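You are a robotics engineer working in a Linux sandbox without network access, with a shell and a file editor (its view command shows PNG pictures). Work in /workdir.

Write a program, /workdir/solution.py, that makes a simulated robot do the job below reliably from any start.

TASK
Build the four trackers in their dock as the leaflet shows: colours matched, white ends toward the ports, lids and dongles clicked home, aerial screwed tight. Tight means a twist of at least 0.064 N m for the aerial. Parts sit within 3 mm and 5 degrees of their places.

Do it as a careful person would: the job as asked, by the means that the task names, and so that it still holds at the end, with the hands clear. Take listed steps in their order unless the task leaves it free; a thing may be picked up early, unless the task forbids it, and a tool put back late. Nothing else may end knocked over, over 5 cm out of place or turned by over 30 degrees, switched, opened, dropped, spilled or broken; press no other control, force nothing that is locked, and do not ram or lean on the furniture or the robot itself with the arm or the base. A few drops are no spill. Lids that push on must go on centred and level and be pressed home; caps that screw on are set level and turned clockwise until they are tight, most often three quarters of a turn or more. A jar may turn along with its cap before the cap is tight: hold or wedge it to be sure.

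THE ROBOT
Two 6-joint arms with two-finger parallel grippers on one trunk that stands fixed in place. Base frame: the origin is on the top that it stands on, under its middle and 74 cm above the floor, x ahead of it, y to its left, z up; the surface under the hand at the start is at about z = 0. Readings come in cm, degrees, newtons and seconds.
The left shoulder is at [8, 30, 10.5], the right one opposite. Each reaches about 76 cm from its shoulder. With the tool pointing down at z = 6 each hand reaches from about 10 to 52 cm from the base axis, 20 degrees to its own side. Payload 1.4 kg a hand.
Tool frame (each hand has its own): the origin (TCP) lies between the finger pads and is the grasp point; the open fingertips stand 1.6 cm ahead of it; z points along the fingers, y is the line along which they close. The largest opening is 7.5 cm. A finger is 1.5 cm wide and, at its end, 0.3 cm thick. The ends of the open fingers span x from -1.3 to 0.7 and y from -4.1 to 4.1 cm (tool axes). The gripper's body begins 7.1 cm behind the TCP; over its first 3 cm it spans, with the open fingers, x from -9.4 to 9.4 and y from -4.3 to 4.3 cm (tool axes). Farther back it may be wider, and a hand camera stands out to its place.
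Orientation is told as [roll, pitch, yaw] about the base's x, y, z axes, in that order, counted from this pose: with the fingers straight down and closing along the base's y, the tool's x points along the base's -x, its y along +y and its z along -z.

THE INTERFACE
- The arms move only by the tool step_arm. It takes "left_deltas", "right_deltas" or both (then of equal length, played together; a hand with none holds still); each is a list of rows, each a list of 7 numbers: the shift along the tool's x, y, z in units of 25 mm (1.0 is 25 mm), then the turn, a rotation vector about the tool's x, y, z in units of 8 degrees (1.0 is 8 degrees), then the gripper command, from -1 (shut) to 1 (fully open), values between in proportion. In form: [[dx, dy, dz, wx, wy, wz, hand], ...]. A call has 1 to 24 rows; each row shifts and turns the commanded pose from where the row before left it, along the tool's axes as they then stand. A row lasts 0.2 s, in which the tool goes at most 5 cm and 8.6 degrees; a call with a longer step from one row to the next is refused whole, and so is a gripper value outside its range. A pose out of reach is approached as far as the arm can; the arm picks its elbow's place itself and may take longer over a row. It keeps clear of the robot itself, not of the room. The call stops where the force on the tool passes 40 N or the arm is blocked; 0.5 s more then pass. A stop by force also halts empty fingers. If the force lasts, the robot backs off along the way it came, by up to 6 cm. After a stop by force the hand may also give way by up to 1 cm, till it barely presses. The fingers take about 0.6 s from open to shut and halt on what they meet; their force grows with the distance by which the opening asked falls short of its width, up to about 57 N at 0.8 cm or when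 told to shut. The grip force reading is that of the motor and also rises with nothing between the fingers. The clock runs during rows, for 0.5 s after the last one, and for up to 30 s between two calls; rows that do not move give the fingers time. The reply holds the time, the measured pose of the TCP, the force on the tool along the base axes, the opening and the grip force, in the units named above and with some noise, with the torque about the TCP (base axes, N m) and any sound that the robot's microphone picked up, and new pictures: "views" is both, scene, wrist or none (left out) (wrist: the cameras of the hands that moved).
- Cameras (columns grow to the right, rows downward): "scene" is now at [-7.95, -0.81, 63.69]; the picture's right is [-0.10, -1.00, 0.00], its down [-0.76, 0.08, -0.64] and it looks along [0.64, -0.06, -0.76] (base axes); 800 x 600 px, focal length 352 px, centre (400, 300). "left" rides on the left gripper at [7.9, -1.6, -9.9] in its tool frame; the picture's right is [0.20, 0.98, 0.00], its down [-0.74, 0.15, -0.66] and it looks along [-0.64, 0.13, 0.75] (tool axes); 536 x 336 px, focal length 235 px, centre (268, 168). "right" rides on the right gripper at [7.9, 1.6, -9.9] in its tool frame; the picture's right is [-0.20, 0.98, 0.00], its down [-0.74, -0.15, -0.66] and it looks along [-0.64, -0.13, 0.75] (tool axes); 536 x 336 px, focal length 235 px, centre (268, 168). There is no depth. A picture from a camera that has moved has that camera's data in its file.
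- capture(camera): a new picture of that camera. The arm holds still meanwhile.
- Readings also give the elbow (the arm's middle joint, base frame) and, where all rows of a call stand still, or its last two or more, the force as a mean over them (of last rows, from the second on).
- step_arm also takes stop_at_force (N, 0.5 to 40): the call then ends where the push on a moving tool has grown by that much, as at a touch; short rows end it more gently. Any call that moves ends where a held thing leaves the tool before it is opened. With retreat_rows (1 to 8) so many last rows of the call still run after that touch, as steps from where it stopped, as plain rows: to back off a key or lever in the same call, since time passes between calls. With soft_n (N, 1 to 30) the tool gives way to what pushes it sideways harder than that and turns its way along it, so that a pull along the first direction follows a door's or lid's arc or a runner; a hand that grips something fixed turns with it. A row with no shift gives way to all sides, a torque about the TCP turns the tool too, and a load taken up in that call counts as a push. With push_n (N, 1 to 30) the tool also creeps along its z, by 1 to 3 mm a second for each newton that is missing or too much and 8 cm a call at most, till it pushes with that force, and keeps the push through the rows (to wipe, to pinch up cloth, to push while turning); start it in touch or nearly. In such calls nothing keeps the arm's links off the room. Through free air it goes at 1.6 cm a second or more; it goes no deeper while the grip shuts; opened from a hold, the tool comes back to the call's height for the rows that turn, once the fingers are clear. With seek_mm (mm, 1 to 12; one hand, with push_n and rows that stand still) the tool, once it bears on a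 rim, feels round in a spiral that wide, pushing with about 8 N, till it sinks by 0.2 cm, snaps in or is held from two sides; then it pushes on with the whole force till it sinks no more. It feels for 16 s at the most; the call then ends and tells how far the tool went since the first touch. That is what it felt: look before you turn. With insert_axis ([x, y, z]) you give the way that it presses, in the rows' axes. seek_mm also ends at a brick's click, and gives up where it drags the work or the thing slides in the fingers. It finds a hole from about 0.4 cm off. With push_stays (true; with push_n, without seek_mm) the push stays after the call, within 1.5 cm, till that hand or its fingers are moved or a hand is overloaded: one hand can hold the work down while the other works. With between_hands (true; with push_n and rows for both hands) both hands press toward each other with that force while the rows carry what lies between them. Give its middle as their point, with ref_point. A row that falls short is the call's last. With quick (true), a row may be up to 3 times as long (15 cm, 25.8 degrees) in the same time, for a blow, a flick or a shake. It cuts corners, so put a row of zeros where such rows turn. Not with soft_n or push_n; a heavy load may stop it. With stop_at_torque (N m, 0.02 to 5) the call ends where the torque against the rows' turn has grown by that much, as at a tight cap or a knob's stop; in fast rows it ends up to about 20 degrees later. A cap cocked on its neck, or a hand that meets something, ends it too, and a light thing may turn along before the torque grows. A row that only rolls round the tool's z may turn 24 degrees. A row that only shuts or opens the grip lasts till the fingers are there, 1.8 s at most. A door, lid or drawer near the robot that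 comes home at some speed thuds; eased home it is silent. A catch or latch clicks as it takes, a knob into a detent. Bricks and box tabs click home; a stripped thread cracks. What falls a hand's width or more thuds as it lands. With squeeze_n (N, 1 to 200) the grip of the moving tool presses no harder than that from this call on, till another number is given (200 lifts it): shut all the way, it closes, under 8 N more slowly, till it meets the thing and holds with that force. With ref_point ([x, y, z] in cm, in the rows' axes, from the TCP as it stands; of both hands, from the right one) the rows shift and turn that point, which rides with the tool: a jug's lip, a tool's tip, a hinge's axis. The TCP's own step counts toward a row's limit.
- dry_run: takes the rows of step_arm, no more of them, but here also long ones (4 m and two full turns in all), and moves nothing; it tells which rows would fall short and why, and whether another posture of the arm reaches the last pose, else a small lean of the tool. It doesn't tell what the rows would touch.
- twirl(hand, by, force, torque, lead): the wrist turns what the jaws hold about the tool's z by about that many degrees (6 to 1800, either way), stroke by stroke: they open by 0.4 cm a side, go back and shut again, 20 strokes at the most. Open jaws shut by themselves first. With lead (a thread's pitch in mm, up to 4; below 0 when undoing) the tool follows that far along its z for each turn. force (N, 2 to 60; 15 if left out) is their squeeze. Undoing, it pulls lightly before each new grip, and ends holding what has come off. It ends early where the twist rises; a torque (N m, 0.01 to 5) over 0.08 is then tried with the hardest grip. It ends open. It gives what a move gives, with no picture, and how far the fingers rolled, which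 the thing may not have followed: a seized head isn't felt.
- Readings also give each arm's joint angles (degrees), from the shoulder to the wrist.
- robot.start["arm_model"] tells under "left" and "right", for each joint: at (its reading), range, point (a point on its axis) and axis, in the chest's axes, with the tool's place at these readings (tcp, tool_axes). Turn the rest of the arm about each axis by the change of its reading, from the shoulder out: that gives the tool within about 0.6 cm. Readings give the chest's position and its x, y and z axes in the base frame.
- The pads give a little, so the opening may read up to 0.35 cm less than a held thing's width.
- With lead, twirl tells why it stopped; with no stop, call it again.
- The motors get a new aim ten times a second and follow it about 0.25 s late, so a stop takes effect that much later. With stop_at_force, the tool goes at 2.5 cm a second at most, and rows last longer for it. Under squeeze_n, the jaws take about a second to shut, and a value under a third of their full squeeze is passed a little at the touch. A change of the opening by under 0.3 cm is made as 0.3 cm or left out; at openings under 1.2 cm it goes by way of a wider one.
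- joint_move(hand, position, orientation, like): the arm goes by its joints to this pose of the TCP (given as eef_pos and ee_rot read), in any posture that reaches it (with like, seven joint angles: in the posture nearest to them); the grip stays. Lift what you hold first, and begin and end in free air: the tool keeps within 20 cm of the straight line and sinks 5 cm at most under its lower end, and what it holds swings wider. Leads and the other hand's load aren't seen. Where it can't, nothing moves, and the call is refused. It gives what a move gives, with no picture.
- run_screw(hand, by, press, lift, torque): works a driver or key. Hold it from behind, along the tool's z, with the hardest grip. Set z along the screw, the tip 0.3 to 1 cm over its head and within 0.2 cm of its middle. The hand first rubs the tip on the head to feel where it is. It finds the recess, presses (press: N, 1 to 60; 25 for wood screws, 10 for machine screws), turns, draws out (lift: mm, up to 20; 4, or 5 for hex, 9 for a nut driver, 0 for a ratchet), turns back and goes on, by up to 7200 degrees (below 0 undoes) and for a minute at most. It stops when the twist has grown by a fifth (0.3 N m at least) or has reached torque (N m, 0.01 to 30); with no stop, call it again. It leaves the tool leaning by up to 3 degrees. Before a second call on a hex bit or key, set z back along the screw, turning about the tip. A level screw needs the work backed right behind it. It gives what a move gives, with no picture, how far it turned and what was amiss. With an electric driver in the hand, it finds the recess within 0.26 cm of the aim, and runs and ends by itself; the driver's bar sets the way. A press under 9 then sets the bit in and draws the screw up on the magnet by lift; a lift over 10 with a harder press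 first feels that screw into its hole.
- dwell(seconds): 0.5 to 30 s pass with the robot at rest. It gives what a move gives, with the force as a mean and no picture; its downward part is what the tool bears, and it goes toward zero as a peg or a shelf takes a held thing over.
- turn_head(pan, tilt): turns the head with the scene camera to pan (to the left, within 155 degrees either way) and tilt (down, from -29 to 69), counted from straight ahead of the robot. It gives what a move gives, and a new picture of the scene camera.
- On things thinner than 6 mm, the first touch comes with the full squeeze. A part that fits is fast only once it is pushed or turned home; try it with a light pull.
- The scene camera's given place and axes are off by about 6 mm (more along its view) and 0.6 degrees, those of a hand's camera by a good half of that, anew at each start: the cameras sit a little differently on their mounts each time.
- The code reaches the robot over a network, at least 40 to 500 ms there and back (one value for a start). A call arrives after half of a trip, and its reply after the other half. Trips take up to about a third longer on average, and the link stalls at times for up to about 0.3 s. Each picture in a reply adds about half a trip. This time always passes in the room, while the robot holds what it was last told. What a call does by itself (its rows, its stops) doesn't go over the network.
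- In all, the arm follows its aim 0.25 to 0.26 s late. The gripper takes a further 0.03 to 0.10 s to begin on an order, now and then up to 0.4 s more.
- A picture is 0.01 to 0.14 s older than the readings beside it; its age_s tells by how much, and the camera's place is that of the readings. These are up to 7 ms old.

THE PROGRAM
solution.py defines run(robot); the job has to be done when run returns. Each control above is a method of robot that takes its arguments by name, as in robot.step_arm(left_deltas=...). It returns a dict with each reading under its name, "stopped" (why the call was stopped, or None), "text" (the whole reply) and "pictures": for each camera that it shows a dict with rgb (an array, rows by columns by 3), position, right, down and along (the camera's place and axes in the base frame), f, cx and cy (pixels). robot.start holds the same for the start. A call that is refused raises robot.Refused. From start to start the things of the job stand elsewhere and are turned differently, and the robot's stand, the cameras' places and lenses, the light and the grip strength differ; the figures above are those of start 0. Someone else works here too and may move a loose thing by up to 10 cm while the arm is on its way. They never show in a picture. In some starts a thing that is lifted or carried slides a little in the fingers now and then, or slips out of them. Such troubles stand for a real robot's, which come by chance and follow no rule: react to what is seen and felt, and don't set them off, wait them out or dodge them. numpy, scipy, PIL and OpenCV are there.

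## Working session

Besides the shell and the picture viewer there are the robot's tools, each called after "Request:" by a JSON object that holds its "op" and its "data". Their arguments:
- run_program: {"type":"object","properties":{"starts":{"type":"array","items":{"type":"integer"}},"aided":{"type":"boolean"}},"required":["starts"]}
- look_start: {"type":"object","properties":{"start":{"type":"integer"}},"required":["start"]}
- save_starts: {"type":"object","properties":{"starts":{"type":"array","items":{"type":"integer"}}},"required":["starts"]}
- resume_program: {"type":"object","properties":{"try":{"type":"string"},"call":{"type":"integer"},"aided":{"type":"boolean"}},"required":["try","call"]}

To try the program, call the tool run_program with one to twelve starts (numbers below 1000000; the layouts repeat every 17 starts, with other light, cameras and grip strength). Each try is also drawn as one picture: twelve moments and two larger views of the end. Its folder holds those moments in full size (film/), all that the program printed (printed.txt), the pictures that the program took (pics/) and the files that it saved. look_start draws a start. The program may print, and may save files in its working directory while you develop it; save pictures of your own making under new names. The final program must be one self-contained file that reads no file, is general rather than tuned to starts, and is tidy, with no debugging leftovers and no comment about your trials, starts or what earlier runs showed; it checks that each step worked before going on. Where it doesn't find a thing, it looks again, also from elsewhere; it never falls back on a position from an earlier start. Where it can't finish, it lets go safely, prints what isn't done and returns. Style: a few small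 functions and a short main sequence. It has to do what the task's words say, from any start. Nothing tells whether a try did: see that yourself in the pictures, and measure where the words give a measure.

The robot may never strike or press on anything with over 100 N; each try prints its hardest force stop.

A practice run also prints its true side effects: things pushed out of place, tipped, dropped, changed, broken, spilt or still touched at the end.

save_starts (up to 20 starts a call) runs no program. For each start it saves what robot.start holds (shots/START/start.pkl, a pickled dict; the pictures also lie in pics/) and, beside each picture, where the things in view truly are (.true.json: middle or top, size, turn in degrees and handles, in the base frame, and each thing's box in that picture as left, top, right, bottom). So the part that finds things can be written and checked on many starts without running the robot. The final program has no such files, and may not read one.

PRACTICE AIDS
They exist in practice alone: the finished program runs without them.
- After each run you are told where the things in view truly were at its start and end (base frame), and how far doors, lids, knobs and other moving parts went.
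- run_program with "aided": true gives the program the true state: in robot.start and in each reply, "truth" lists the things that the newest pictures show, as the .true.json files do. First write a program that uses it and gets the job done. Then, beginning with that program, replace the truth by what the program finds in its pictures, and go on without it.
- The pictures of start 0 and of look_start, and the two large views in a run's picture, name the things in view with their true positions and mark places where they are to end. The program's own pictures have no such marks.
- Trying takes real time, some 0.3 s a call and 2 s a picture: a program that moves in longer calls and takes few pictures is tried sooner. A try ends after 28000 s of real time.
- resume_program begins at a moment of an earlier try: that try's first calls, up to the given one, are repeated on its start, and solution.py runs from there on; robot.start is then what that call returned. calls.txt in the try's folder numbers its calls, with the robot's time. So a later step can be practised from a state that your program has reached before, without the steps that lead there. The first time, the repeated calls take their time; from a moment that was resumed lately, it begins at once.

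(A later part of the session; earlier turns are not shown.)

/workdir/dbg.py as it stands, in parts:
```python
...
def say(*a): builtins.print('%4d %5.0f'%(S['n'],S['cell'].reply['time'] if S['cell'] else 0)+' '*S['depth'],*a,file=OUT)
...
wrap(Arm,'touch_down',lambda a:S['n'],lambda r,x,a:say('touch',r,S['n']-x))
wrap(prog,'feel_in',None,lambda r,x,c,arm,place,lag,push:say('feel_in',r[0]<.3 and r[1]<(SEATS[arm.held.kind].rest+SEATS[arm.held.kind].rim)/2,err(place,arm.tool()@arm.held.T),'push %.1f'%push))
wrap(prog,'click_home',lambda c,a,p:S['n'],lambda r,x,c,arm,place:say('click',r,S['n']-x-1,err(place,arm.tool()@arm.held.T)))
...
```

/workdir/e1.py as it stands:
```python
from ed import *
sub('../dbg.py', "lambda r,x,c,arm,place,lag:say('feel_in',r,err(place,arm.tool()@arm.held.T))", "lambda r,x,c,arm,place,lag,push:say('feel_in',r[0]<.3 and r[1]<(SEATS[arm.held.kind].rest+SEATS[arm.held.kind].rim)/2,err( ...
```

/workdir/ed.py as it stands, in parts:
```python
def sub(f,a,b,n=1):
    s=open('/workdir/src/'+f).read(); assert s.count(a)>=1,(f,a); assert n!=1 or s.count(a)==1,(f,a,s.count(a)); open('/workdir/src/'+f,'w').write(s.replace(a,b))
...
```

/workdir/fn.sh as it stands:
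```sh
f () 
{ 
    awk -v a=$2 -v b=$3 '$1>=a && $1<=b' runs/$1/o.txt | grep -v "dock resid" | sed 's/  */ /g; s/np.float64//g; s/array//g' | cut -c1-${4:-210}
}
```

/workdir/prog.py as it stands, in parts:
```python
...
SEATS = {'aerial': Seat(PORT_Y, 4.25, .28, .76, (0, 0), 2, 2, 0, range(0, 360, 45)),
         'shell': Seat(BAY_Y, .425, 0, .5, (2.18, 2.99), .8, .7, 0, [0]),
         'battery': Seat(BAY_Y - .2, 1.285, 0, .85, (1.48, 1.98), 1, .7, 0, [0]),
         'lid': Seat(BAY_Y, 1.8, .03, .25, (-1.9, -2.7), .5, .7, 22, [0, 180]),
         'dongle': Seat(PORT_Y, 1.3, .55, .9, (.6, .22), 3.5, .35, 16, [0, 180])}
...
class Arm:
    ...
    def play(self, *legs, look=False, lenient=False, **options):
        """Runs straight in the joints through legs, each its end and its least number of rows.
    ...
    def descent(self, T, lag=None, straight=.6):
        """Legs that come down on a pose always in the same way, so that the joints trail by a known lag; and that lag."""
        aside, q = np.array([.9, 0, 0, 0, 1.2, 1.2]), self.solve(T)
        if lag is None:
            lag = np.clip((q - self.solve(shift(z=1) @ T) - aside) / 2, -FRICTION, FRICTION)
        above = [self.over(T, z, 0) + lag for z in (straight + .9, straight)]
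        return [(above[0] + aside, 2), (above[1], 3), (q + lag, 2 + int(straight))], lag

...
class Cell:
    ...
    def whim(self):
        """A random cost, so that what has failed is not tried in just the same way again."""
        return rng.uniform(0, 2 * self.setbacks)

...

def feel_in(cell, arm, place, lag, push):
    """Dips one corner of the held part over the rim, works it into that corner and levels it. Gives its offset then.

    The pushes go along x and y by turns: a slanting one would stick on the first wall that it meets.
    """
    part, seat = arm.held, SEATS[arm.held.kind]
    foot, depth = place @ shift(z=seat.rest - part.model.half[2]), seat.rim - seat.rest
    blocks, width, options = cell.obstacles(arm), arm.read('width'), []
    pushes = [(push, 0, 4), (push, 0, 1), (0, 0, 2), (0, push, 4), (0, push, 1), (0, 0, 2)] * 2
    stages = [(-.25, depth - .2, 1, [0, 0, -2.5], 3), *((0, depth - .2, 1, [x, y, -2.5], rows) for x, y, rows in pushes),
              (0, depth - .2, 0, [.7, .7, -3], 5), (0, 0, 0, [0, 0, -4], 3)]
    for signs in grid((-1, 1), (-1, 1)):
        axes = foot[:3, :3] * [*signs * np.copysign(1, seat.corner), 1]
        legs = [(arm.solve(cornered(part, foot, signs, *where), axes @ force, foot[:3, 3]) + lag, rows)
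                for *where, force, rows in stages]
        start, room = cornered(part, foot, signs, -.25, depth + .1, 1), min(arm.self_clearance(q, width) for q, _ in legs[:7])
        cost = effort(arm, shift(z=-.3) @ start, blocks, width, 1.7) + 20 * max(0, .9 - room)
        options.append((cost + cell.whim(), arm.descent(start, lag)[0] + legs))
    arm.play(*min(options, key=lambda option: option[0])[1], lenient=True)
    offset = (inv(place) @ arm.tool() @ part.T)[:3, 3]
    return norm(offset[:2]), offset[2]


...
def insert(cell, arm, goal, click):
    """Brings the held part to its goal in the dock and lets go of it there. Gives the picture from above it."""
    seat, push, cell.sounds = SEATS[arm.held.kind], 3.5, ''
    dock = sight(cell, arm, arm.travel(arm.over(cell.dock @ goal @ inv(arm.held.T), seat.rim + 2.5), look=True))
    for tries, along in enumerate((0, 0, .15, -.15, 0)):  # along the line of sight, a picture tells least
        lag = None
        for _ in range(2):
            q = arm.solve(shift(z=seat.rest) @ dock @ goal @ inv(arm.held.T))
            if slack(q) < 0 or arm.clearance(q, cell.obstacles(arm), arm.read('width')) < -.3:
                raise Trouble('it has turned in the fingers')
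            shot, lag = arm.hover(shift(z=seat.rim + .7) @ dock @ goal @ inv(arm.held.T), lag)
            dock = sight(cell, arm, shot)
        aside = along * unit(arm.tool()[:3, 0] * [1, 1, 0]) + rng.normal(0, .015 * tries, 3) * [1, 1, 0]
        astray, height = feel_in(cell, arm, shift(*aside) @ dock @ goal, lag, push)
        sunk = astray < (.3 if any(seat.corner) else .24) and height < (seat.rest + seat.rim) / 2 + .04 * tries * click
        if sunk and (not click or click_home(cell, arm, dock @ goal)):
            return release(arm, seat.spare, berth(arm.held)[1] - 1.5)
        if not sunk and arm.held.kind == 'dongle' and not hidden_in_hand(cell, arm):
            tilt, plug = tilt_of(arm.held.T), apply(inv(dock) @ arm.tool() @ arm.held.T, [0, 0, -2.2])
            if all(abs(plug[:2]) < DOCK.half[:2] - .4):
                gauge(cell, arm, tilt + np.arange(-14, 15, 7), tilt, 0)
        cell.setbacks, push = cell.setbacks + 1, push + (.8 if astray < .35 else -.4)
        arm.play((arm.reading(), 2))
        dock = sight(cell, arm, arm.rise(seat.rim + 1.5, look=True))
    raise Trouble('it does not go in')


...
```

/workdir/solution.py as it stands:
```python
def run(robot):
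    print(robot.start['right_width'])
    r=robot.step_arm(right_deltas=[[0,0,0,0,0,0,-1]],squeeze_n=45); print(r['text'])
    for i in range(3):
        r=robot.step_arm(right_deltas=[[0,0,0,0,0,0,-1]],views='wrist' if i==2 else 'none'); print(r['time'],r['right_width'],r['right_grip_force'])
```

```bash
cd /workdir; . ./fn.sh; f 068_start282 28 90 150 | grep -v -i "^ *$" | head -70; f 068_start284 205 262 150 | head -70
```

```text
 29 126 survey 17 dock mm [6.8, -5.1, 0.0] deg [0.0, 0.0, -0.9] gshe:0.96 bat:0.90 bat:0.89 bat:0.87 bshe:0.85 lid:0.97 lid:0.97 gdon:0.96 rdon:0.95 b
 29 126 explore; lacks [('dongle', 'blue')]
 30 140 notice im1 gone [] new [(('dongle', 'blue'), ([ 7., -47.]), (0.82))]
 30 140 explored 18 lid:0.93 bdon:0.82 lid:0.97 gshe:0.96 gdon:0.96 rdon:0.95 bat:0.95 lid:0.95 ydon:0.91 bat:0.90 bat:0.89 bat:0.87 lid:0.86 bshe:0.8
 30 140 === install ('aerial', None) 0.0 real 132s
 30 140 plan 0.9s right ('aerial', None) [ 36.5 -63.1 4.8] q0.84 yaw 45 tilt 0 0 cost 1.2 [0. 4.4] 
 31 146 notice im2 gone [] new []
 32 149 straddle q0.59 mm [1.4, -2.3, 0.5] deg [-0.1, -0.0, 0.0] im3
 35 155 land True 2 open 5.9 mm [0.6, 0.5, -1.0] deg [-0.2, 0.1, -0.2] z/cmd 0.5/5.7/1N 5.2/5.1/-0N 1.0/1.1/-0N
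 35 155 straddle moved mm [1.4, -2.3, 0.5] deg [-0.1, -0.0, 0.0] no truth landed mm [0.6, 0.5, -1.0] deg [-0.2, 0.1, -0.2]
 37 159 took w 1.48 of 1.52 40.0
 38 163 sight 0.77 mm [0.3, -0.3, 0.3] deg [0.8, -0.3, 0.0] im4 
 39 166 sight 0.79 mm [0.3, 0.1, 0.1] deg [-0.2, 0.2, -0.0] im5 
 40 169 sight 0.82 mm [0.2, 0.1, 0.1] deg [-0.3, 0.4, -0.0] im6 
 42 180 feel_in False mm [4.9, -6.9, -4.5] deg [-1.9, -1.2, 0.3] push 3.5
 44 183 sight 0.84 mm [0.1, 0.1, 0.1] deg [-0.2, 0.1, -0.0] im7 
 45 186 sight 0.76 mm [0.1, 0.1, 0.0] deg [-0.1, 0.1, -0.0] im8 
 46 189 sight 0.84 mm [0.1, 0.1, 0.0] deg [-0.2, 0.2, 0.0] im9 
 48 200 feel_in False mm [5.8, -6.2, -1.9] deg [-1.9, -1.7, 0.5] push 3.1
 50 204 sight 0.89 mm [0.1, 0.1, 0.1] deg [-0.3, 0.1, -0.0] im10 
 51 206 sight 0.84 mm [0.1, 0.1, 0.0] deg [-0.1, 0.2, -0.0] im11 
 52 209 sight 0.84 mm [0.0, 0.0, 0.0] deg [-0.1, 0.1, -0.0] im12 
 54 221 feel_in False mm [5.8, -5.2, -2.8] deg [-1.6, -1.2, 0.4] push 2.7
 56 224 sight 0.87 mm [0.0, -0.0, 0.0] deg [-0.0, -0.0, -0.0] im13 
 57 227 sight 0.84 mm [-0.0, 0.0, -0.0] deg [-0.0, 0.1, -0.0] im14 
 58 230 sight 0.84 mm [0.0, 0.0, 0.0] deg [-0.0, 0.1, -0.0] im15 
 60 241 feel_in False mm [8.9, -4.8, -1.9] deg [-1.8, -2.0, 0.2] push 2.3
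 62 244 sight 0.89 mm [0.0, -0.0, 0.0] deg [-0.0, 0.0, -0.0] im16 
 63 247 sight 0.84 mm [0.0, 0.0, 0.0] deg [-0.0, 0.1, -0.0] im17 
 64 250 sight 0.87 mm [0.0, 0.0, -0.0] deg [-0.0, 0.1, -0.0] im18 
 66 261 feel_in False mm [2.7, 1.6, -0.6] deg [-0.0, -0.6, 0.1] push 1.9
 68 264 sight 0.78 mm [-0.2, -0.1, -0.3] deg [-0.2, 0.3, -0.0] im19 
 68 264 !! install it does not go in
 68 264 PRINT Trying again: it does not go in.
 68 264 recover
 69 266 set down [14.5 0. 4.25]
 76 286 anchor: tool off command mm [-0.8, 0.3, -0.0] deg [0.1, 0.2, 0.3] lean 61.4
 77 287 anchor: tool off command mm [2.3, -0.7, 3.3] deg [-0.3, 1.0, -0.5] lean 58.4
 82 305 dock not seen im20
 82 305 dock not seen im21
 82 305 FALLEN 8.7s ('aerial', None) merit 0.29 table [14.08 -0.48 4.25] up [0. 0. 1.] from [-0. -0.] no truth im22 im23 im24
 88 330 survey 18 dock mm [6.6, -5.0, 0.0] deg [0.0, 0.0, -0.9] gshe:0.96 bat:0.90 bat:0.90 aer:0.88 bat:0.87 yshe:0.85 bshe:0.85 lid:0.97 gdon:0.95 l
 88 330 === install ('aerial', None) 0.0 real 255s
 88 330 plan 0.7s right ('aerial', None) [14.7 -0.5 4.3] q0.88 yaw 270 tilt -8 -8 cost 1.1 [0. 4.4] 
 89 347 notice im25 gone [] new []
 90 350 straddle q0.62 mm [0.8, 1.6, -0.9] deg [-0.1, 0.1, -0.1] im26
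 205 652 land True 5 open 5.4 mm [0.4, -0.6, 0.6] deg [-0.2, -0.1, 0.1] z/cmd -1.5/-5.0/-0N -2.2/-3.8/-0N -1.6/-2.1/-1N 2.7/-0.8/0N 2.5/-3.0/0N -0.7/-
 205 652 straddle moved mm [-0.4, 0.1, 0.0] deg [-0.0, -0.0, -0.4] true-est [-2.8, -10.4, 0.2] yaw 133/133 tilt 0 landed mm [0.4, -0.6, 0.6] deg [-0.2
 207 655 took w 2.91 of 2.96 40.3
 208 659 sight 0.70 mm [-0.0, -1.1, 2.2] deg [-3.9, 0.2, 0.1] true-est in dock [0.1, 6.4, 3.1] tilt 2/4 im59 
 209 662 sight 0.85 mm [-0.0, 5.5, 2.3] deg [1.2, -0.1, -0.1] true-est in dock [-0.4, 0.4, 1.3] tilt 1/1 im60 
 210 664 sight 0.93 mm [-0.1, 0.3, 0.1] deg [0.1, -0.0, 0.1] true-est in dock [0.3, 0.9, 0.9] tilt 0/0 im61 
 212 675 feel_in False mm [-0.9, -1.6, 4.8] deg [-0.7, 0.5, -0.1] push 3.5
 214 678 sight 0.89 mm [0.0, 0.1, 0.0] deg [0.1, -0.0, -0.0] true-est in dock [-0.6, 0.3, 0.2] tilt 1/1 im62 
 215 680 sight 0.80 mm [-0.0, 0.1, 0.0] deg [0.0, -0.0, 0.0] true-est in dock [0.1, 0.5, 0.4] tilt 0/0 im63 
 216 683 sight 0.96 mm [-0.0, 0.0, 0.0] deg [0.0, -0.0, 0.0] true-est in dock [0.4, 0.1, -0.1] tilt 0/0 im64 
 218 694 feel_in False mm [-1.0, -0.8, 5.0] deg [-0.4, 0.5, -0.1] push 4.3
 220 696 sight 0.87 mm [-0.0, 0.1, 0.1] deg [0.1, 0.0, -0.0] true-est in dock [0.9, 0.0, 0.9] tilt 1/1 im65 
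 221 699 sight 0.94 mm [0.1, 0.2, 0.1] deg [0.1, 0.1, -0.2] true-est in dock [-0.6, -0.4, -0.1] tilt 0/0 im66 
 222 701 sight 0.91 mm [0.0, -0.0, -0.0] deg [0.0, 0.0, -0.1] true-est in dock [-0.2, -0.6, 0.4] tilt 0/0 im67 
 224 712 feel_in False mm [-0.7, -2.7, 4.9] deg [-0.9, 0.6, -0.1] push 5.1
 226 715 sight 0.96 mm [0.1, 0.0, 0.0] deg [0.0, 0.0, -0.1] true-est in dock [-0.3, -0.3, 0.5] tilt 1/1 im68 
 227 717 sight 0.94 mm [0.1, 0.1, 0.1] deg [0.0, 0.0, -0.1] true-est in dock [-0.2, -0.1, -0.0] tilt 0/0 im69 
 228 720 sight 0.97 mm [-0.1, 0.0, 0.0] deg [0.0, 0.0, 0.1] true-est in dock [0.2, -0.1, 0.2] tilt 0/0 im70 
 230 731 feel_in False mm [-0.5, -0.0, 5.0] deg [-0.3, 0.0, -0.1] push 5.9
 232 733 sight 0.92 mm [0.1, -0.0, -0.0] deg [-0.0, 0.0, -0.2] true-est in dock [-0.3, -0.4, 0.3] tilt 1/1 im71 
 233 736 sight 0.97 mm [0.0, 0.0, 0.0] deg [0.0, 0.0, -0.1] true-est in dock [-0.2, -0.6, 0.7] tilt 0/0 im72 
 234 738 sight 0.91 mm [0.0, -0.1, -0.0] deg [-0.0, 0.0, -0.1] true-est in dock [0.1, -0.2, 0.5] tilt 0/0 im73 
 236 750 feel_in False mm [0.8, -0.1, 5.1] deg [-0.9, 0.0, -0.2] push 6.7
 238 752 sight 0.97 mm [-0.1, -0.0, -0.0] deg [0.0, 0.0, 0.1] true-est in dock [-0.2, -0.5, 0.5] tilt 1/1 im74 
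 238 752 !! install it does not go in
 238 752 PRINT Trying again: it does not go in.
 238 752 recover
 239 754 set down [29.5 0. 0.79]
 245 767 anchor: tool off command mm [-1.6, 0.3, 1.5] deg [0.1, -0.1, 0.2] lean 64.6
 246 767 anchor: tool off command mm [3.1, 0.2, 1.1] deg [-0.0, 0.0, 0.0] lean 65.5
 250 781 FALLEN 17.0s ('battery', None) merit 0.57 table [29.53 0.01 0.79] up [0. 0. 1.] from [0. 0.] true-est [-0.3, -2.1, 0.2] yaw 180/180 tilt 0 im
 256 808 survey 11 dock mm [-1.7, -1.4, 0.0] deg [0.0, 0.0, 0.6] bat:0.94 bat:0.92 lid:0.98 lid:0.97 lid:0.97 rdon:0.94 lid:0.87 bdon:0.86 ydon:0.83 g
 256 808 === install ('battery', None) -3.5 real 553s
 256 808 plan 0.3s right ('battery', None) [29.5 -0. 0.7] q0.92 yaw 270 tilt -8 -8 cost 1.0 [-3.5 -2.4] 
 257 817 notice im78 gone [] new []
 258 820 straddle q0.76 mm [-1.4, 2.2, 1.4] deg [-0.2, -0.0, -0.2] im79
 260 823 land True 1 open 5.4 mm [0.1, -0.7, -0.0] deg [0.0, -0.2, 0.2] z/cmd 1.7/-4.3/0N 0.0/-5.6/-0N
 260 823 straddle moved mm [-1.4, 2.2, 1.4] deg [-0.2, -0.0, -0.2] true-est [-1.0, -2.0, -1.4] yaw 180/180 tilt 0 landed mm [0.1, -0.7, -0.0] deg [0.0
 262 826 took w 2.91 of 2.96 41.1
```

```bash
cd /workdir; cat > e9.py <<'EOF'
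from ed import *
sub(W,'''def feel_in(cell, arm, place, lag, push):
    """Dips one corner of the held part over the rim, works it into that corner and levels it. Gives its offset then.

    The pushes go along x and y by turns: a slanting one would stick on the first wall that it meets.
    """''','''def feel_in(cell, arm, place, lag, push, tried):
    """Dips one corner of the held part over the rim, works it into that corner and levels it. Gives its offset then.

    The pushes go along x and y by turns: a slanting one would stick on the first wall that it meets.
    The corner is added to those `tried`; one across from these is preferred.
    """''')
sub(W,'''        options.append((cost + cell.whim(), arm.descent(start, lag)[0] + legs))
    arm.play(*min(options, key=lambda option: option[0])[1], lenient=True)
''','''        cost += cell.whim() / 2 + sum((2 + signs @ before) ** 2 / 2 for before in tried)
        options.append((cost, signs, arm.descent(start, lag)[0] + legs))
    _, signs, legs = min(options, key=lambda option: option[0])
    tried.append(signs)
    arm.play(*legs, lenient=True)
''')
sub(W,"seat, push, cell.sounds = SEATS[arm.held.kind], 3.5, ''","seat, push, tried, cell.sounds = SEATS[arm.held.kind], 3.5, [], ''")
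sub(W,"dock @ goal, lag, push)\n","dock @ goal, lag, push, tried)\n")
sub('../dbg.py',"lambda r,x,c,arm,place,lag,push:say('feel_in'","lambda r,x,c,arm,place,lag,push,tried:say('feel_in'")
sub('../dbg.py',"'push %.1f'%push))","'push %.1f'%push,tried[-1]))")
EOF
python3 e9.py && ./mk.sh; cat res.sh; sed -n 150,200p dbg.py; cat dev_solution.py; grep -n "def effort" -A22 src/6_plan.py
```

```text
#!/bin/bash
# res.sh run call [stop-condition]
cat > /workdir/solution.py <<EOT
import sys
sys.path.insert(0, '/workdir')
import dbg
dbg.VERB, dbg.KEEP = True, True
dbg.STOP=lambda c,n: ${3:-False}
def run(robot):
    dbg.main(robot,'/workdir/runs/$1/ck/$2.pkl')
EOT
    for t,u in zip(c.loose,loose): t.perched=len(u)>3 and u[3]
    for a in arms:
        x=Arm.__new__(Arm); x.__dict__.update(a,cell=c,balls=hand_balls(a['name'])); c.arms.append(x)
    S['cell']=c; return c
VERB,KEEP,STOP=False,False,None
def main(robot,resume=None,first=None):
    try:
        if resume:
            c=restore(robot,resume); prog.get_ready=lambda cell:None; C=prog.Cell
            class Fake(C):
                def __new__(k,r): return c
            prog.Cell=Fake; c.tight=bool(c.fitted)
            if first: first(c)
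        prog.run(robot)
    except SystemExit: pass
    except Exception: pr(traceback.format_exc()[-900:])
    say('END real %.0fs'%(time.time()-S['t0'])); builtins.print('calls',S['n'],'fitted',len(S['cell'].fitted),'real %.0fs'%(time.time()-S['t0']))
import sys
sys.path.insert(0, '/workdir')
import dbg
dbg.VERB, dbg.KEEP = True, True
def run(robot):
    dbg.main(robot)
56:def effort(arm, tool, blocks, opening, high):
57-    """What it costs to come down to a tool pose from a height: more with tilt, near limits and near obstacles."""
58-    postures = [arm.over(tool, z) for z in (0, .7, high / 2, high)]
59-    room = min(map(slack, postures))
60-    if room < 2.5:
61-        return 2 * NEVER - room
62-    if (gap := arm.clearance(postures[0], blocks, opening)) < -.05:
63-        return NEVER - 200 * gap
64-    gap = min(arm.clearance(q, blocks, opening) for q in postures[1:])
65-    own = min(arm.self_clearance(q, opening) for q in postures)
66-    stretched = max(0, 22 + BEND - postures[0][2]) / 2.5
67-    tight = stretched + max(0, 14 - room) ** 2 / 30 + 12 * max(0, .6 - gap) + 10 * max(0, 1.3 - own) ** 2
68-    return NEVER * (gap < .1 or own < -.7) + (np.arccos(-tool[2, 2].clip(-1, 1)) / .25) ** 2 + tight
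69-
70-
71-def berth(thing):
72-    """How much wider than a thing the fingers open to take it, and from how far above they come."""
73-    return (3.2, 7.5) if thing.kind == 'aerial' else (1.2, 5)
74-
75-
76-def pick_effort(arm, thing, grasp, blocks, wider=0.):
77-    spare, high = berth(thing)
78-    sunk = max(0, abs(thing.T[2, :3]) @ thing.model.half - thing.T[2, 3])  # then the table seems that much too low as well
```

```bash
cd /workdir; ./res.sh 068_start282 30 "dbg.S['n']>30"; cat solution.py
```

```text
import sys
sys.path.insert(0, '/workdir')
import dbg
dbg.VERB, dbg.KEEP = True, True
dbg.STOP=lambda c,n: dbg.S['n']>30
def run(robot):
    dbg.main(robot,'/workdir/runs/068_start282/ck/30.pkl')
```

Request:
{"op": "resume_program", "data": {"try": "068_start282", "call": 30, "aided": true}}

```text
start 282: the program ran to its end; ended at 357 s after 43 calls; force stops 0; side effects: none; picture: runs/074_start282/film.png
truly, at the start (base frame, cm): charging dock middle [35.5, -23.3, 1.8], turned -91.0 degrees; red tracker shell middle [12.9, -14.5, 1.0], turned 151.0 degrees; battery middle [33.6, 0.0, 0.8], turned 85.0 degrees; yellow tracker shell middle [23.0, -9.1, 1.0], turned 167.0 degrees; battery middle [50.4, 17.6, 0.8], turned -162.0 degrees; green tracker shell middle [40.4, 26.4, 1.0], turned -110.0 degrees; battery middle [21.0, 5.8, 0.8], turned -66.0 degrees; blue tracker shell middle [37.3, 8.8, 1.0], turned -107.0 degrees; battery middle [23.9, 14.9, 0.8], turned -148.0 degrees; tracker lid middle [47.1, -19.0, 0.7], turned 84.0 degrees; red dongle middle [39.4, -72.0, 0.6], turned -166.0 degrees; tracker lid middle [20.8, -36.0, 0.7], turned 0.0 degrees; yellow dongle middle [52.7, -56.9, 0.6], turned -28.0 degrees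; tracker lid middle [20.7, -61.7, 0.7], turned -113.0 degrees; green dongle middle [28.1, -50.9, 0.6], turned -30.0 degrees; tracker lid middle [43.8, -47.8, 0.7], turned 129.0 degrees
truly, at the end (base frame, cm): charging dock middle [35.5, -23.3, 1.8], turned -91.0 degrees; red tracker shell middle [12.9, -14.5, 1.0], turned 151.0 degrees; battery middle [33.6, 0.0, 0.8], turned 85.0 degrees; yellow tracker shell middle [23.0, -9.1, 1.0], turned 167.0 degrees; battery middle [50.4, 17.6, 0.8], turned -162.0 degrees; green tracker shell middle [40.4, 26.4, 1.0], turned -110.0 degrees; battery middle [21.0, 5.8, 0.8], turned -66.0 degrees; blue tracker shell middle [37.3, 8.8, 1.0], turned -107.0 degrees; battery middle [23.9, 14.9, 0.8], turned -148.0 degrees; tracker lid middle [47.1, -19.0, 0.7], turned 84.0 degrees; red dongle middle [39.4, -72.0, 0.6], turned -166.0 degrees; tracker lid middle [20.8, -36.0, 0.7], turned 0.0 degrees; tracker lid middle [20.7, -61.7, 0.7], turned -113.0 degrees; green dongle middle [28.1, -50.9, 0.6], turned -30.0 degrees; tracker lid middle [43.8, -47.8, 0.7], turned 129.0 degrees; blue dongle middle [7.8, -47.1, 0.6], turned 60.0 degrees
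calls 73 fitted 1 real 108s
```

```bash
cd /workdir; . ./fn.sh; ls runs | tail -8; f 074_start282 28 90 150 | grep -E "feel_in|twirl|INSPECT|!!"; ./res.sh 068_start281 264 "dbg.S['n']>264"
```

```text
068_start280
068_start281
068_start282
068_start283
068_start284
068_start285
069_start279
074_start282
 40 178 feel_in True mm [1.5, 0.7, -0.1] deg [-0.3, -0.5, -0.2] push 3.5 [-1. -1.]
 43 182 INSPECT ('aerial', None) ok agreed 0.89 mm [0.9, 0.8, 1.0] deg [-0.2, 0.5, 0.0] no truth im6
 47 235 > twirl None ['fingers rolled: 600.0', 'strokes: 4'] {}
 55 298 > twirl the twist at the wrist rose to the torque asked for ['fingers rolled: 482.0', 'strokes: 5', 'stopped: the twist at the wrist rose to t
 62 326 > twirl the twist at the wrist rose to the torque asked for ['fingers rolled: 1.0', 'strokes: 2', 'stopped: the twist at the wrist rose to the
 70 352 > twirl the twist at the wrist rose to the torque asked for ['fingers rolled: 0.0', 'strokes: 2', 'stopped: the twist at the wrist rose to the
```

Request:
{"op": "resume_program", "data": {"try": "068_start281", "call": 264, "aided": true}}

```text
start 281: the program ran to its end; ended at 923 s after 15 calls; force stops 0; side effects: none; picture: runs/075_start281/film.png
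truly, at the start (base frame, cm): charging dock middle [25.3, -9.5, 1.8], turned -4.0 degrees; red tracker shell middle [43.9, 6.9, 1.0], turned 67.0 degrees; battery middle [26.4, 26.3, 0.8], turned -138.0 degrees; yellow tracker shell middle [17.4, 10.5, 1.0], turned -75.0 degrees; battery middle [38.3, 30.0, 0.8], turned -130.0 degrees; green tracker shell middle [57.9, 16.3, 1.0], turned -117.0 degrees; battery middle [42.6, 19.1, 0.8], turned 120.0 degrees; blue tracker shell middle [53.9, 26.3, 1.0], turned 164.0 degrees; battery middle [21.3, 35.5, 0.8], turned -94.0 degrees; tracker lid middle [45.8, -52.0, 0.7], turned -125.0 degrees; red dongle middle [46.5, -28.9, 0.6], turned 98.0 degrees; tracker lid middle [38.5, -29.4, 0.7], turned -22.0 degrees; yellow dongle middle [44.1, -40.5, 0.6], turned 30.0 degrees; tracker lid middle [46.0, -7.6, 0.7], turned -110.0 degrees; green dongle middle [26.4, -21.6, 0.6], turned -161.0 degrees; tracker lid middle [29.9, -29.1, 0.7], turned -84.0 degrees
truly, at the end (base frame, cm): charging dock middle [25.3, -9.5, 1.8], turned -4.0 degrees; red tracker shell middle [14.6, -11.0, 3.0], turned -4.0 degrees; yellow tracker shell middle [21.6, -11.4, 3.0], turned -4.0 degrees; battery middle [35.5, -12.6, 3.8], turned -4.0 degrees; green tracker shell middle [28.6, -12.0, 3.0], turned -4.0 degrees; battery middle [14.6, -11.1, 3.8], turned -4.0 degrees; blue tracker shell middle [35.5, -12.3, 3.0], turned -4.0 degrees; tracker lid middle [45.8, -52.0, 0.7], turned -125.0 degrees; red dongle middle [46.5, -28.9, 0.6], turned 98.0 degrees; tracker lid middle [14.6, -11.0, 4.3], turned -4.0 degrees; yellow dongle middle [44.1, -40.5, 0.6], turned 30.0 degrees; tracker lid middle [28.6, -12.0, 4.3], turned 176.0 degrees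; green dongle middle [26.4, -21.6, 0.6], turned -161.0 degrees; tracker lid middle [21.6, -11.4, 4.3], turned 176.0 degrees; blue dongle middle [39.6, -20.4, 0.6], turned -96.0 degrees; aerial middle [25.6, -5.1, 6.9], turned 89.0 degrees
calls 279 fitted 12 real 303s
```

```bash
cd /workdir; . ./fn.sh; f 075_start281 264 290 150 | grep -E "feel_in|INSPECT|!!"; cp dev_solution.py solution.py; cat src/1_geometry.py
```

```text
 274 915 feel_in True mm [-1.8, 0.2, 0.7] deg [0.2, 1.1, 0.3] push 3.5 [1. 1.]
 279 922 INSPECT ('lid', None) ok agreed 0.98 mm [-0.5, -0.3, -0.4] deg [0.3, 0.2, -0.0] TRUE off [-0.3, -0.6, -1.0] yaw -180 tilt 0 im6
"""Builds the four trackers in their dock, in the leaflet's order: aerial, shells, batteries, lids, dongles.

Lengths are in cm, angles in degrees, forces in N. Poses are 4x4 matrices in the base frame unless said otherwise.
"""
from collections import namedtuple
from copy import copy
from itertools import product

import cv2
import numpy as np
from scipy.spatial.transform import Rotation

inv, norm = np.linalg.inv, np.linalg.norm
rng = np.random.default_rng(0)


class Trouble(Exception):
    """A step did not work as planned."""


# ---------------------------------------------------------------- Poses

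def shift(x=0., y=0., z=0.):
    T = np.eye(4)
    T[:3, 3] = x, y, z
    return T


def turn(axis, degrees):
    c, s = np.cos(np.radians(degrees)), np.sin(np.radians(degrees))
    i, j = {'x': (1, 2), 'y': (2, 0), 'z': (0, 1)}[axis]
    T = np.eye(4)
    T[i, i], T[i, j], T[j, i], T[j, j] = c, -s, s, c
    return T


def frame(origin, y, z):
    """The pose with these y and z axes."""
    T = shift(*origin)
    T[:3, :3] = np.c_[np.cross(y, z), y, z]
    return T


def pose(v):
    """The pose of a shift and a rotation vector (radians)."""
    T = shift(*v[:3])
    T[:3, :3] = cv2.Rodrigues(np.array(v[3:], float))[0]
    return T


def vector(T):
    return np.r_[T[:3, 3], Rotation.from_matrix(T[:3, :3]).as_rotvec()]


def apply(T, points):
    return np.asarray(points) @ T[:3, :3].T + T[:3, 3]


def unit(v):
    return v / np.maximum(norm(v, axis=-1, keepdims=True), 1e-9)


def yaw_of(T):
    return np.degrees(np.arctan2(T[1, 0], T[0, 0]))


def apart(A, B):
    """Distance and angle between two poses."""
    v = vector(inv(A) @ B)
    return norm(v[:3]), np.degrees(norm(v[3:]))


def about(point, R):
    return shift(*point) @ R @ shift(*-np.asarray(point, float))


def grid(*axes):
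    return np.array(list(product(*axes)), float)


CORNERS = grid(*[(-1, 1)] * 3)


# ---------------------------------------------------------------- The robot's build

SIDE = {'left': 1, 'right': -1}
UPPER, FORE, BEND = 26.4, np.hypot(24.5, 6), np.degrees(np.arctan2(6, 24.5))
LIMITS = np.array([[-140, -88, BEND + 15, -88, 10, -118], [165, 118, 175, 88, 170, 118]])
STIFFNESS = np.array([80, 80, 80, 10, 10, 10.])  # N m per radian
FRICTION = np.array([.24, .55, .35, .27, .4, .35])  # how far each joint trails its command
PARK = np.array([0, -25, 76, 65, 90, 0.])
DOWN, TIP, PAD = turn('y', 180), shift(0, 0, 1.55), shift(0, 0, 1.2)
MOUNT = {'left': shift(7.93, -1.655, -9.91) @ turn('x', -10) @ turn('y', -40) @ turn('z', 74.56),
         'right': shift(7.91, 1.655, -9.97) @ turn('x', 10) @ turn('y', -40) @ turn('z', 105.3)}
# A finger's corners in the tool frame, with y counted from its pad.
FINGER = np.array([[.69, .01, 1.547], [.619, .296, 1.481], [.642, .751, -1.172], [.649, 3.061, -6.719],
                   [-.61, -.024, 1.459], [-8.391, .381, -6.885], [.92, .3, -6.7]])


def links(side, q):
    """The frames of the six joints and of the tool."""
    frames = [shift(6, 30 * side, 10.5) @ turn('z', -side * q[0])]
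    for offset, axis, angle in (((2, 0, 0), 'y', q[1]), ((0, 0, UPPER), 'y', q[2]), ((-6, 0, 24.5), 'y', q[3]),
                                ((0, 0, 7.4), 'x', side * (90 - q[4])), ((0, 0, 0), 'z', -side * q[5])):
        step = turn(axis, angle)
        step[:3, 3] = offset
        frames.append(frames[-1] @ step)
    return frames + [frames[-1] @ shift(4.4, 0, 16.63)]


def joints(side, T, straightest=0.):
    """The joint angles that give this tool pose, or that fall short of it with the arm bent by `straightest`."""
    wrist = apply(T, [-4.4, 0, -16.63]) - [6, 30 * side, 10.5]
    swing = np.degrees(np.arctan2(wrist[1], wrist[0]))
    L = turn('z', -swing) @ T
    pitch, lean = np.degrees(np.arctan2(L[0, 2], L[2, 2])) % 360, -np.degrees(np.arcsin(np.clip(L[1, 2], -1, 1)))
    r = np.hypot(*wrist[:2]) - 2 - 7.4 * np.sin(np.radians(pitch))
    z = wrist[2] - 7.4 * np.cos(np.radians(pitch))
    bend = np.arccos(np.clip((r * r + z * z - UPPER ** 2 - FORE ** 2) / (2 * UPPER * FORE), -1, np.cos(np.radians(straightest))))
    shoulder = np.degrees(np.arctan2(r, z) - np.arctan2(FORE * np.sin(bend), UPPER + FORE * np.cos(bend)))
    elbow = np.degrees(bend) + BEND
    roll = yaw_of(turn('x', -lean) @ turn('y', -pitch) @ L)
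    return np.array([-side * swing, shoulder, elbow, pitch - shoulder - elbow, 90 - side * lean, -side * roll])


def slack(q):
    """How far a posture is from the joints' limits, and from having the wrist over the base."""
    radius = 2 + np.sin(np.radians(np.cumsum(q[1:4]) - [0, BEND, 0])) @ [UPPER, FORE, 7.4]
    return min((q - LIMITS[0]).min(), (LIMITS[1] - q).min(), 3 * (radius - 4))


def wind_up(side, q, force, point):
    """How far the soft joints must be commanded beyond q to exert a force at a point."""
    F = links(side, q)
    axes = np.array([-side * F[0][:3, 2], F[1][:3, 1], F[2][:3, 1], F[3][:3, 1], -side * F[4][:3, 0], -side * F[5][:3, 2]])
    levers = (point - np.array([f[:3, 3] for f in F[:6]])) / 100
    return np.degrees((axes * np.cross(levers, force)).sum(1) / STIFFNESS)


def hand_balls(name):
    """Balls (x, y, z, radius, direction in which they open) that stand for a shut hand."""
    balls = []
    for z in (1.45, .7, -.2, -1.2, -2.2, -3.1, -4, -4.9, -5.8, -6.7, -9):
        back, thick = np.interp(-z, [-1.5, 3.1, 4.9], [-.6, -4.9, -8.4]), np.interp(-z, [-1.5, 1.17, 6.7], [.3, .75, 3.06])
        r = np.interp(-z, [-1.5, 7], [.1, .45])
        for x, y, s in product(np.linspace(back + r, .7 - r, 3 + int(-back / 1.4)), np.linspace(r, thick - r, 2 + (z < -3)), (1, -1)):
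            balls.append([x, s * y, z, r, s])
    balls += [[*p, .5, 0] for p in grid(np.linspace(-9.4, 1, 7), np.linspace(-4.3, 4.3, 6), [-7.2])]
    balls += [[*p, .5, 0] for p in grid([-9.4, -4.2, 1], [-4.3, 0, 4.3], [-10])]
    camera = apply(MOUNT[name], [0, 0, -1])
    balls += [[*p, 1.2, 0] for p in np.linspace([-2, 0, -11], camera, 7)] + [[*camera, 2.5, 0]]
    return np.array(balls + [[-4.4, 0, z, 3.8, 0] for z in (-12, -15, -18)])


def block(T, half, radius=0.):
    """An obstacle: a box, grown by a radius."""
    return np.r_[T[:3, :3].ravel(), T[:3, 3], half, radius]


def capsule(a, b, radius):
    a, b = np.array(a, float), np.array(b, float)
    z = unit(b - a)
    return block(frame((a + b) / 2, unit(np.cross(z, [.6, .8, .01])), z), [0, 0, norm(b - a) / 2], radius)


def distances(points, blocks):
    """From each point to each obstacle, as an array of obstacles by points."""
    local = (points - blocks[:, None, 9:12]) @ blocks[:, :9].reshape(-1, 3, 3)
    return norm(np.maximum(abs(local) - blocks[:, None, 12:15], 0), axis=2) - blocks[:, 15:]


def outline(obstacle):
    """Points whose hull holds an obstacle."""
    corners = CORNERS * obstacle[12:15] @ obstacle[:9].reshape(3, 3).T + obstacle[9:12]
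    return (corners[:, None] + obstacle[15] * unit(grid(*[(-1, 0, 1)] * 3))).reshape(-1, 3)


FOOT = {name: capsule([6, 30 * side, 0], [6, 30 * side, 10.5], 6.7) for name, side in SIDE.items()}
STAND = [capsule([0, 0, 4], [-16, 0, 58], 4.4), capsule([0, 0, 0], [0, 0, 4], 6.2),
         *(block(shift(6, 30 * side, .4), [3.8, 10.2, .5]) for side in (1, -1))]
# What the robot itself keeps its hands out of, to within about half a centimetre.
KEEP_OUT = [*STAND[:2], *(capsule([6, 30 * side, 0], [6, 30 * side, 8.9], 6) for side in (1, -1)),
            *(block(shift(6.2, 30 * side, 4.3), [1.2, 8.7, 0], 2.5) for side in (1, -1))]
```

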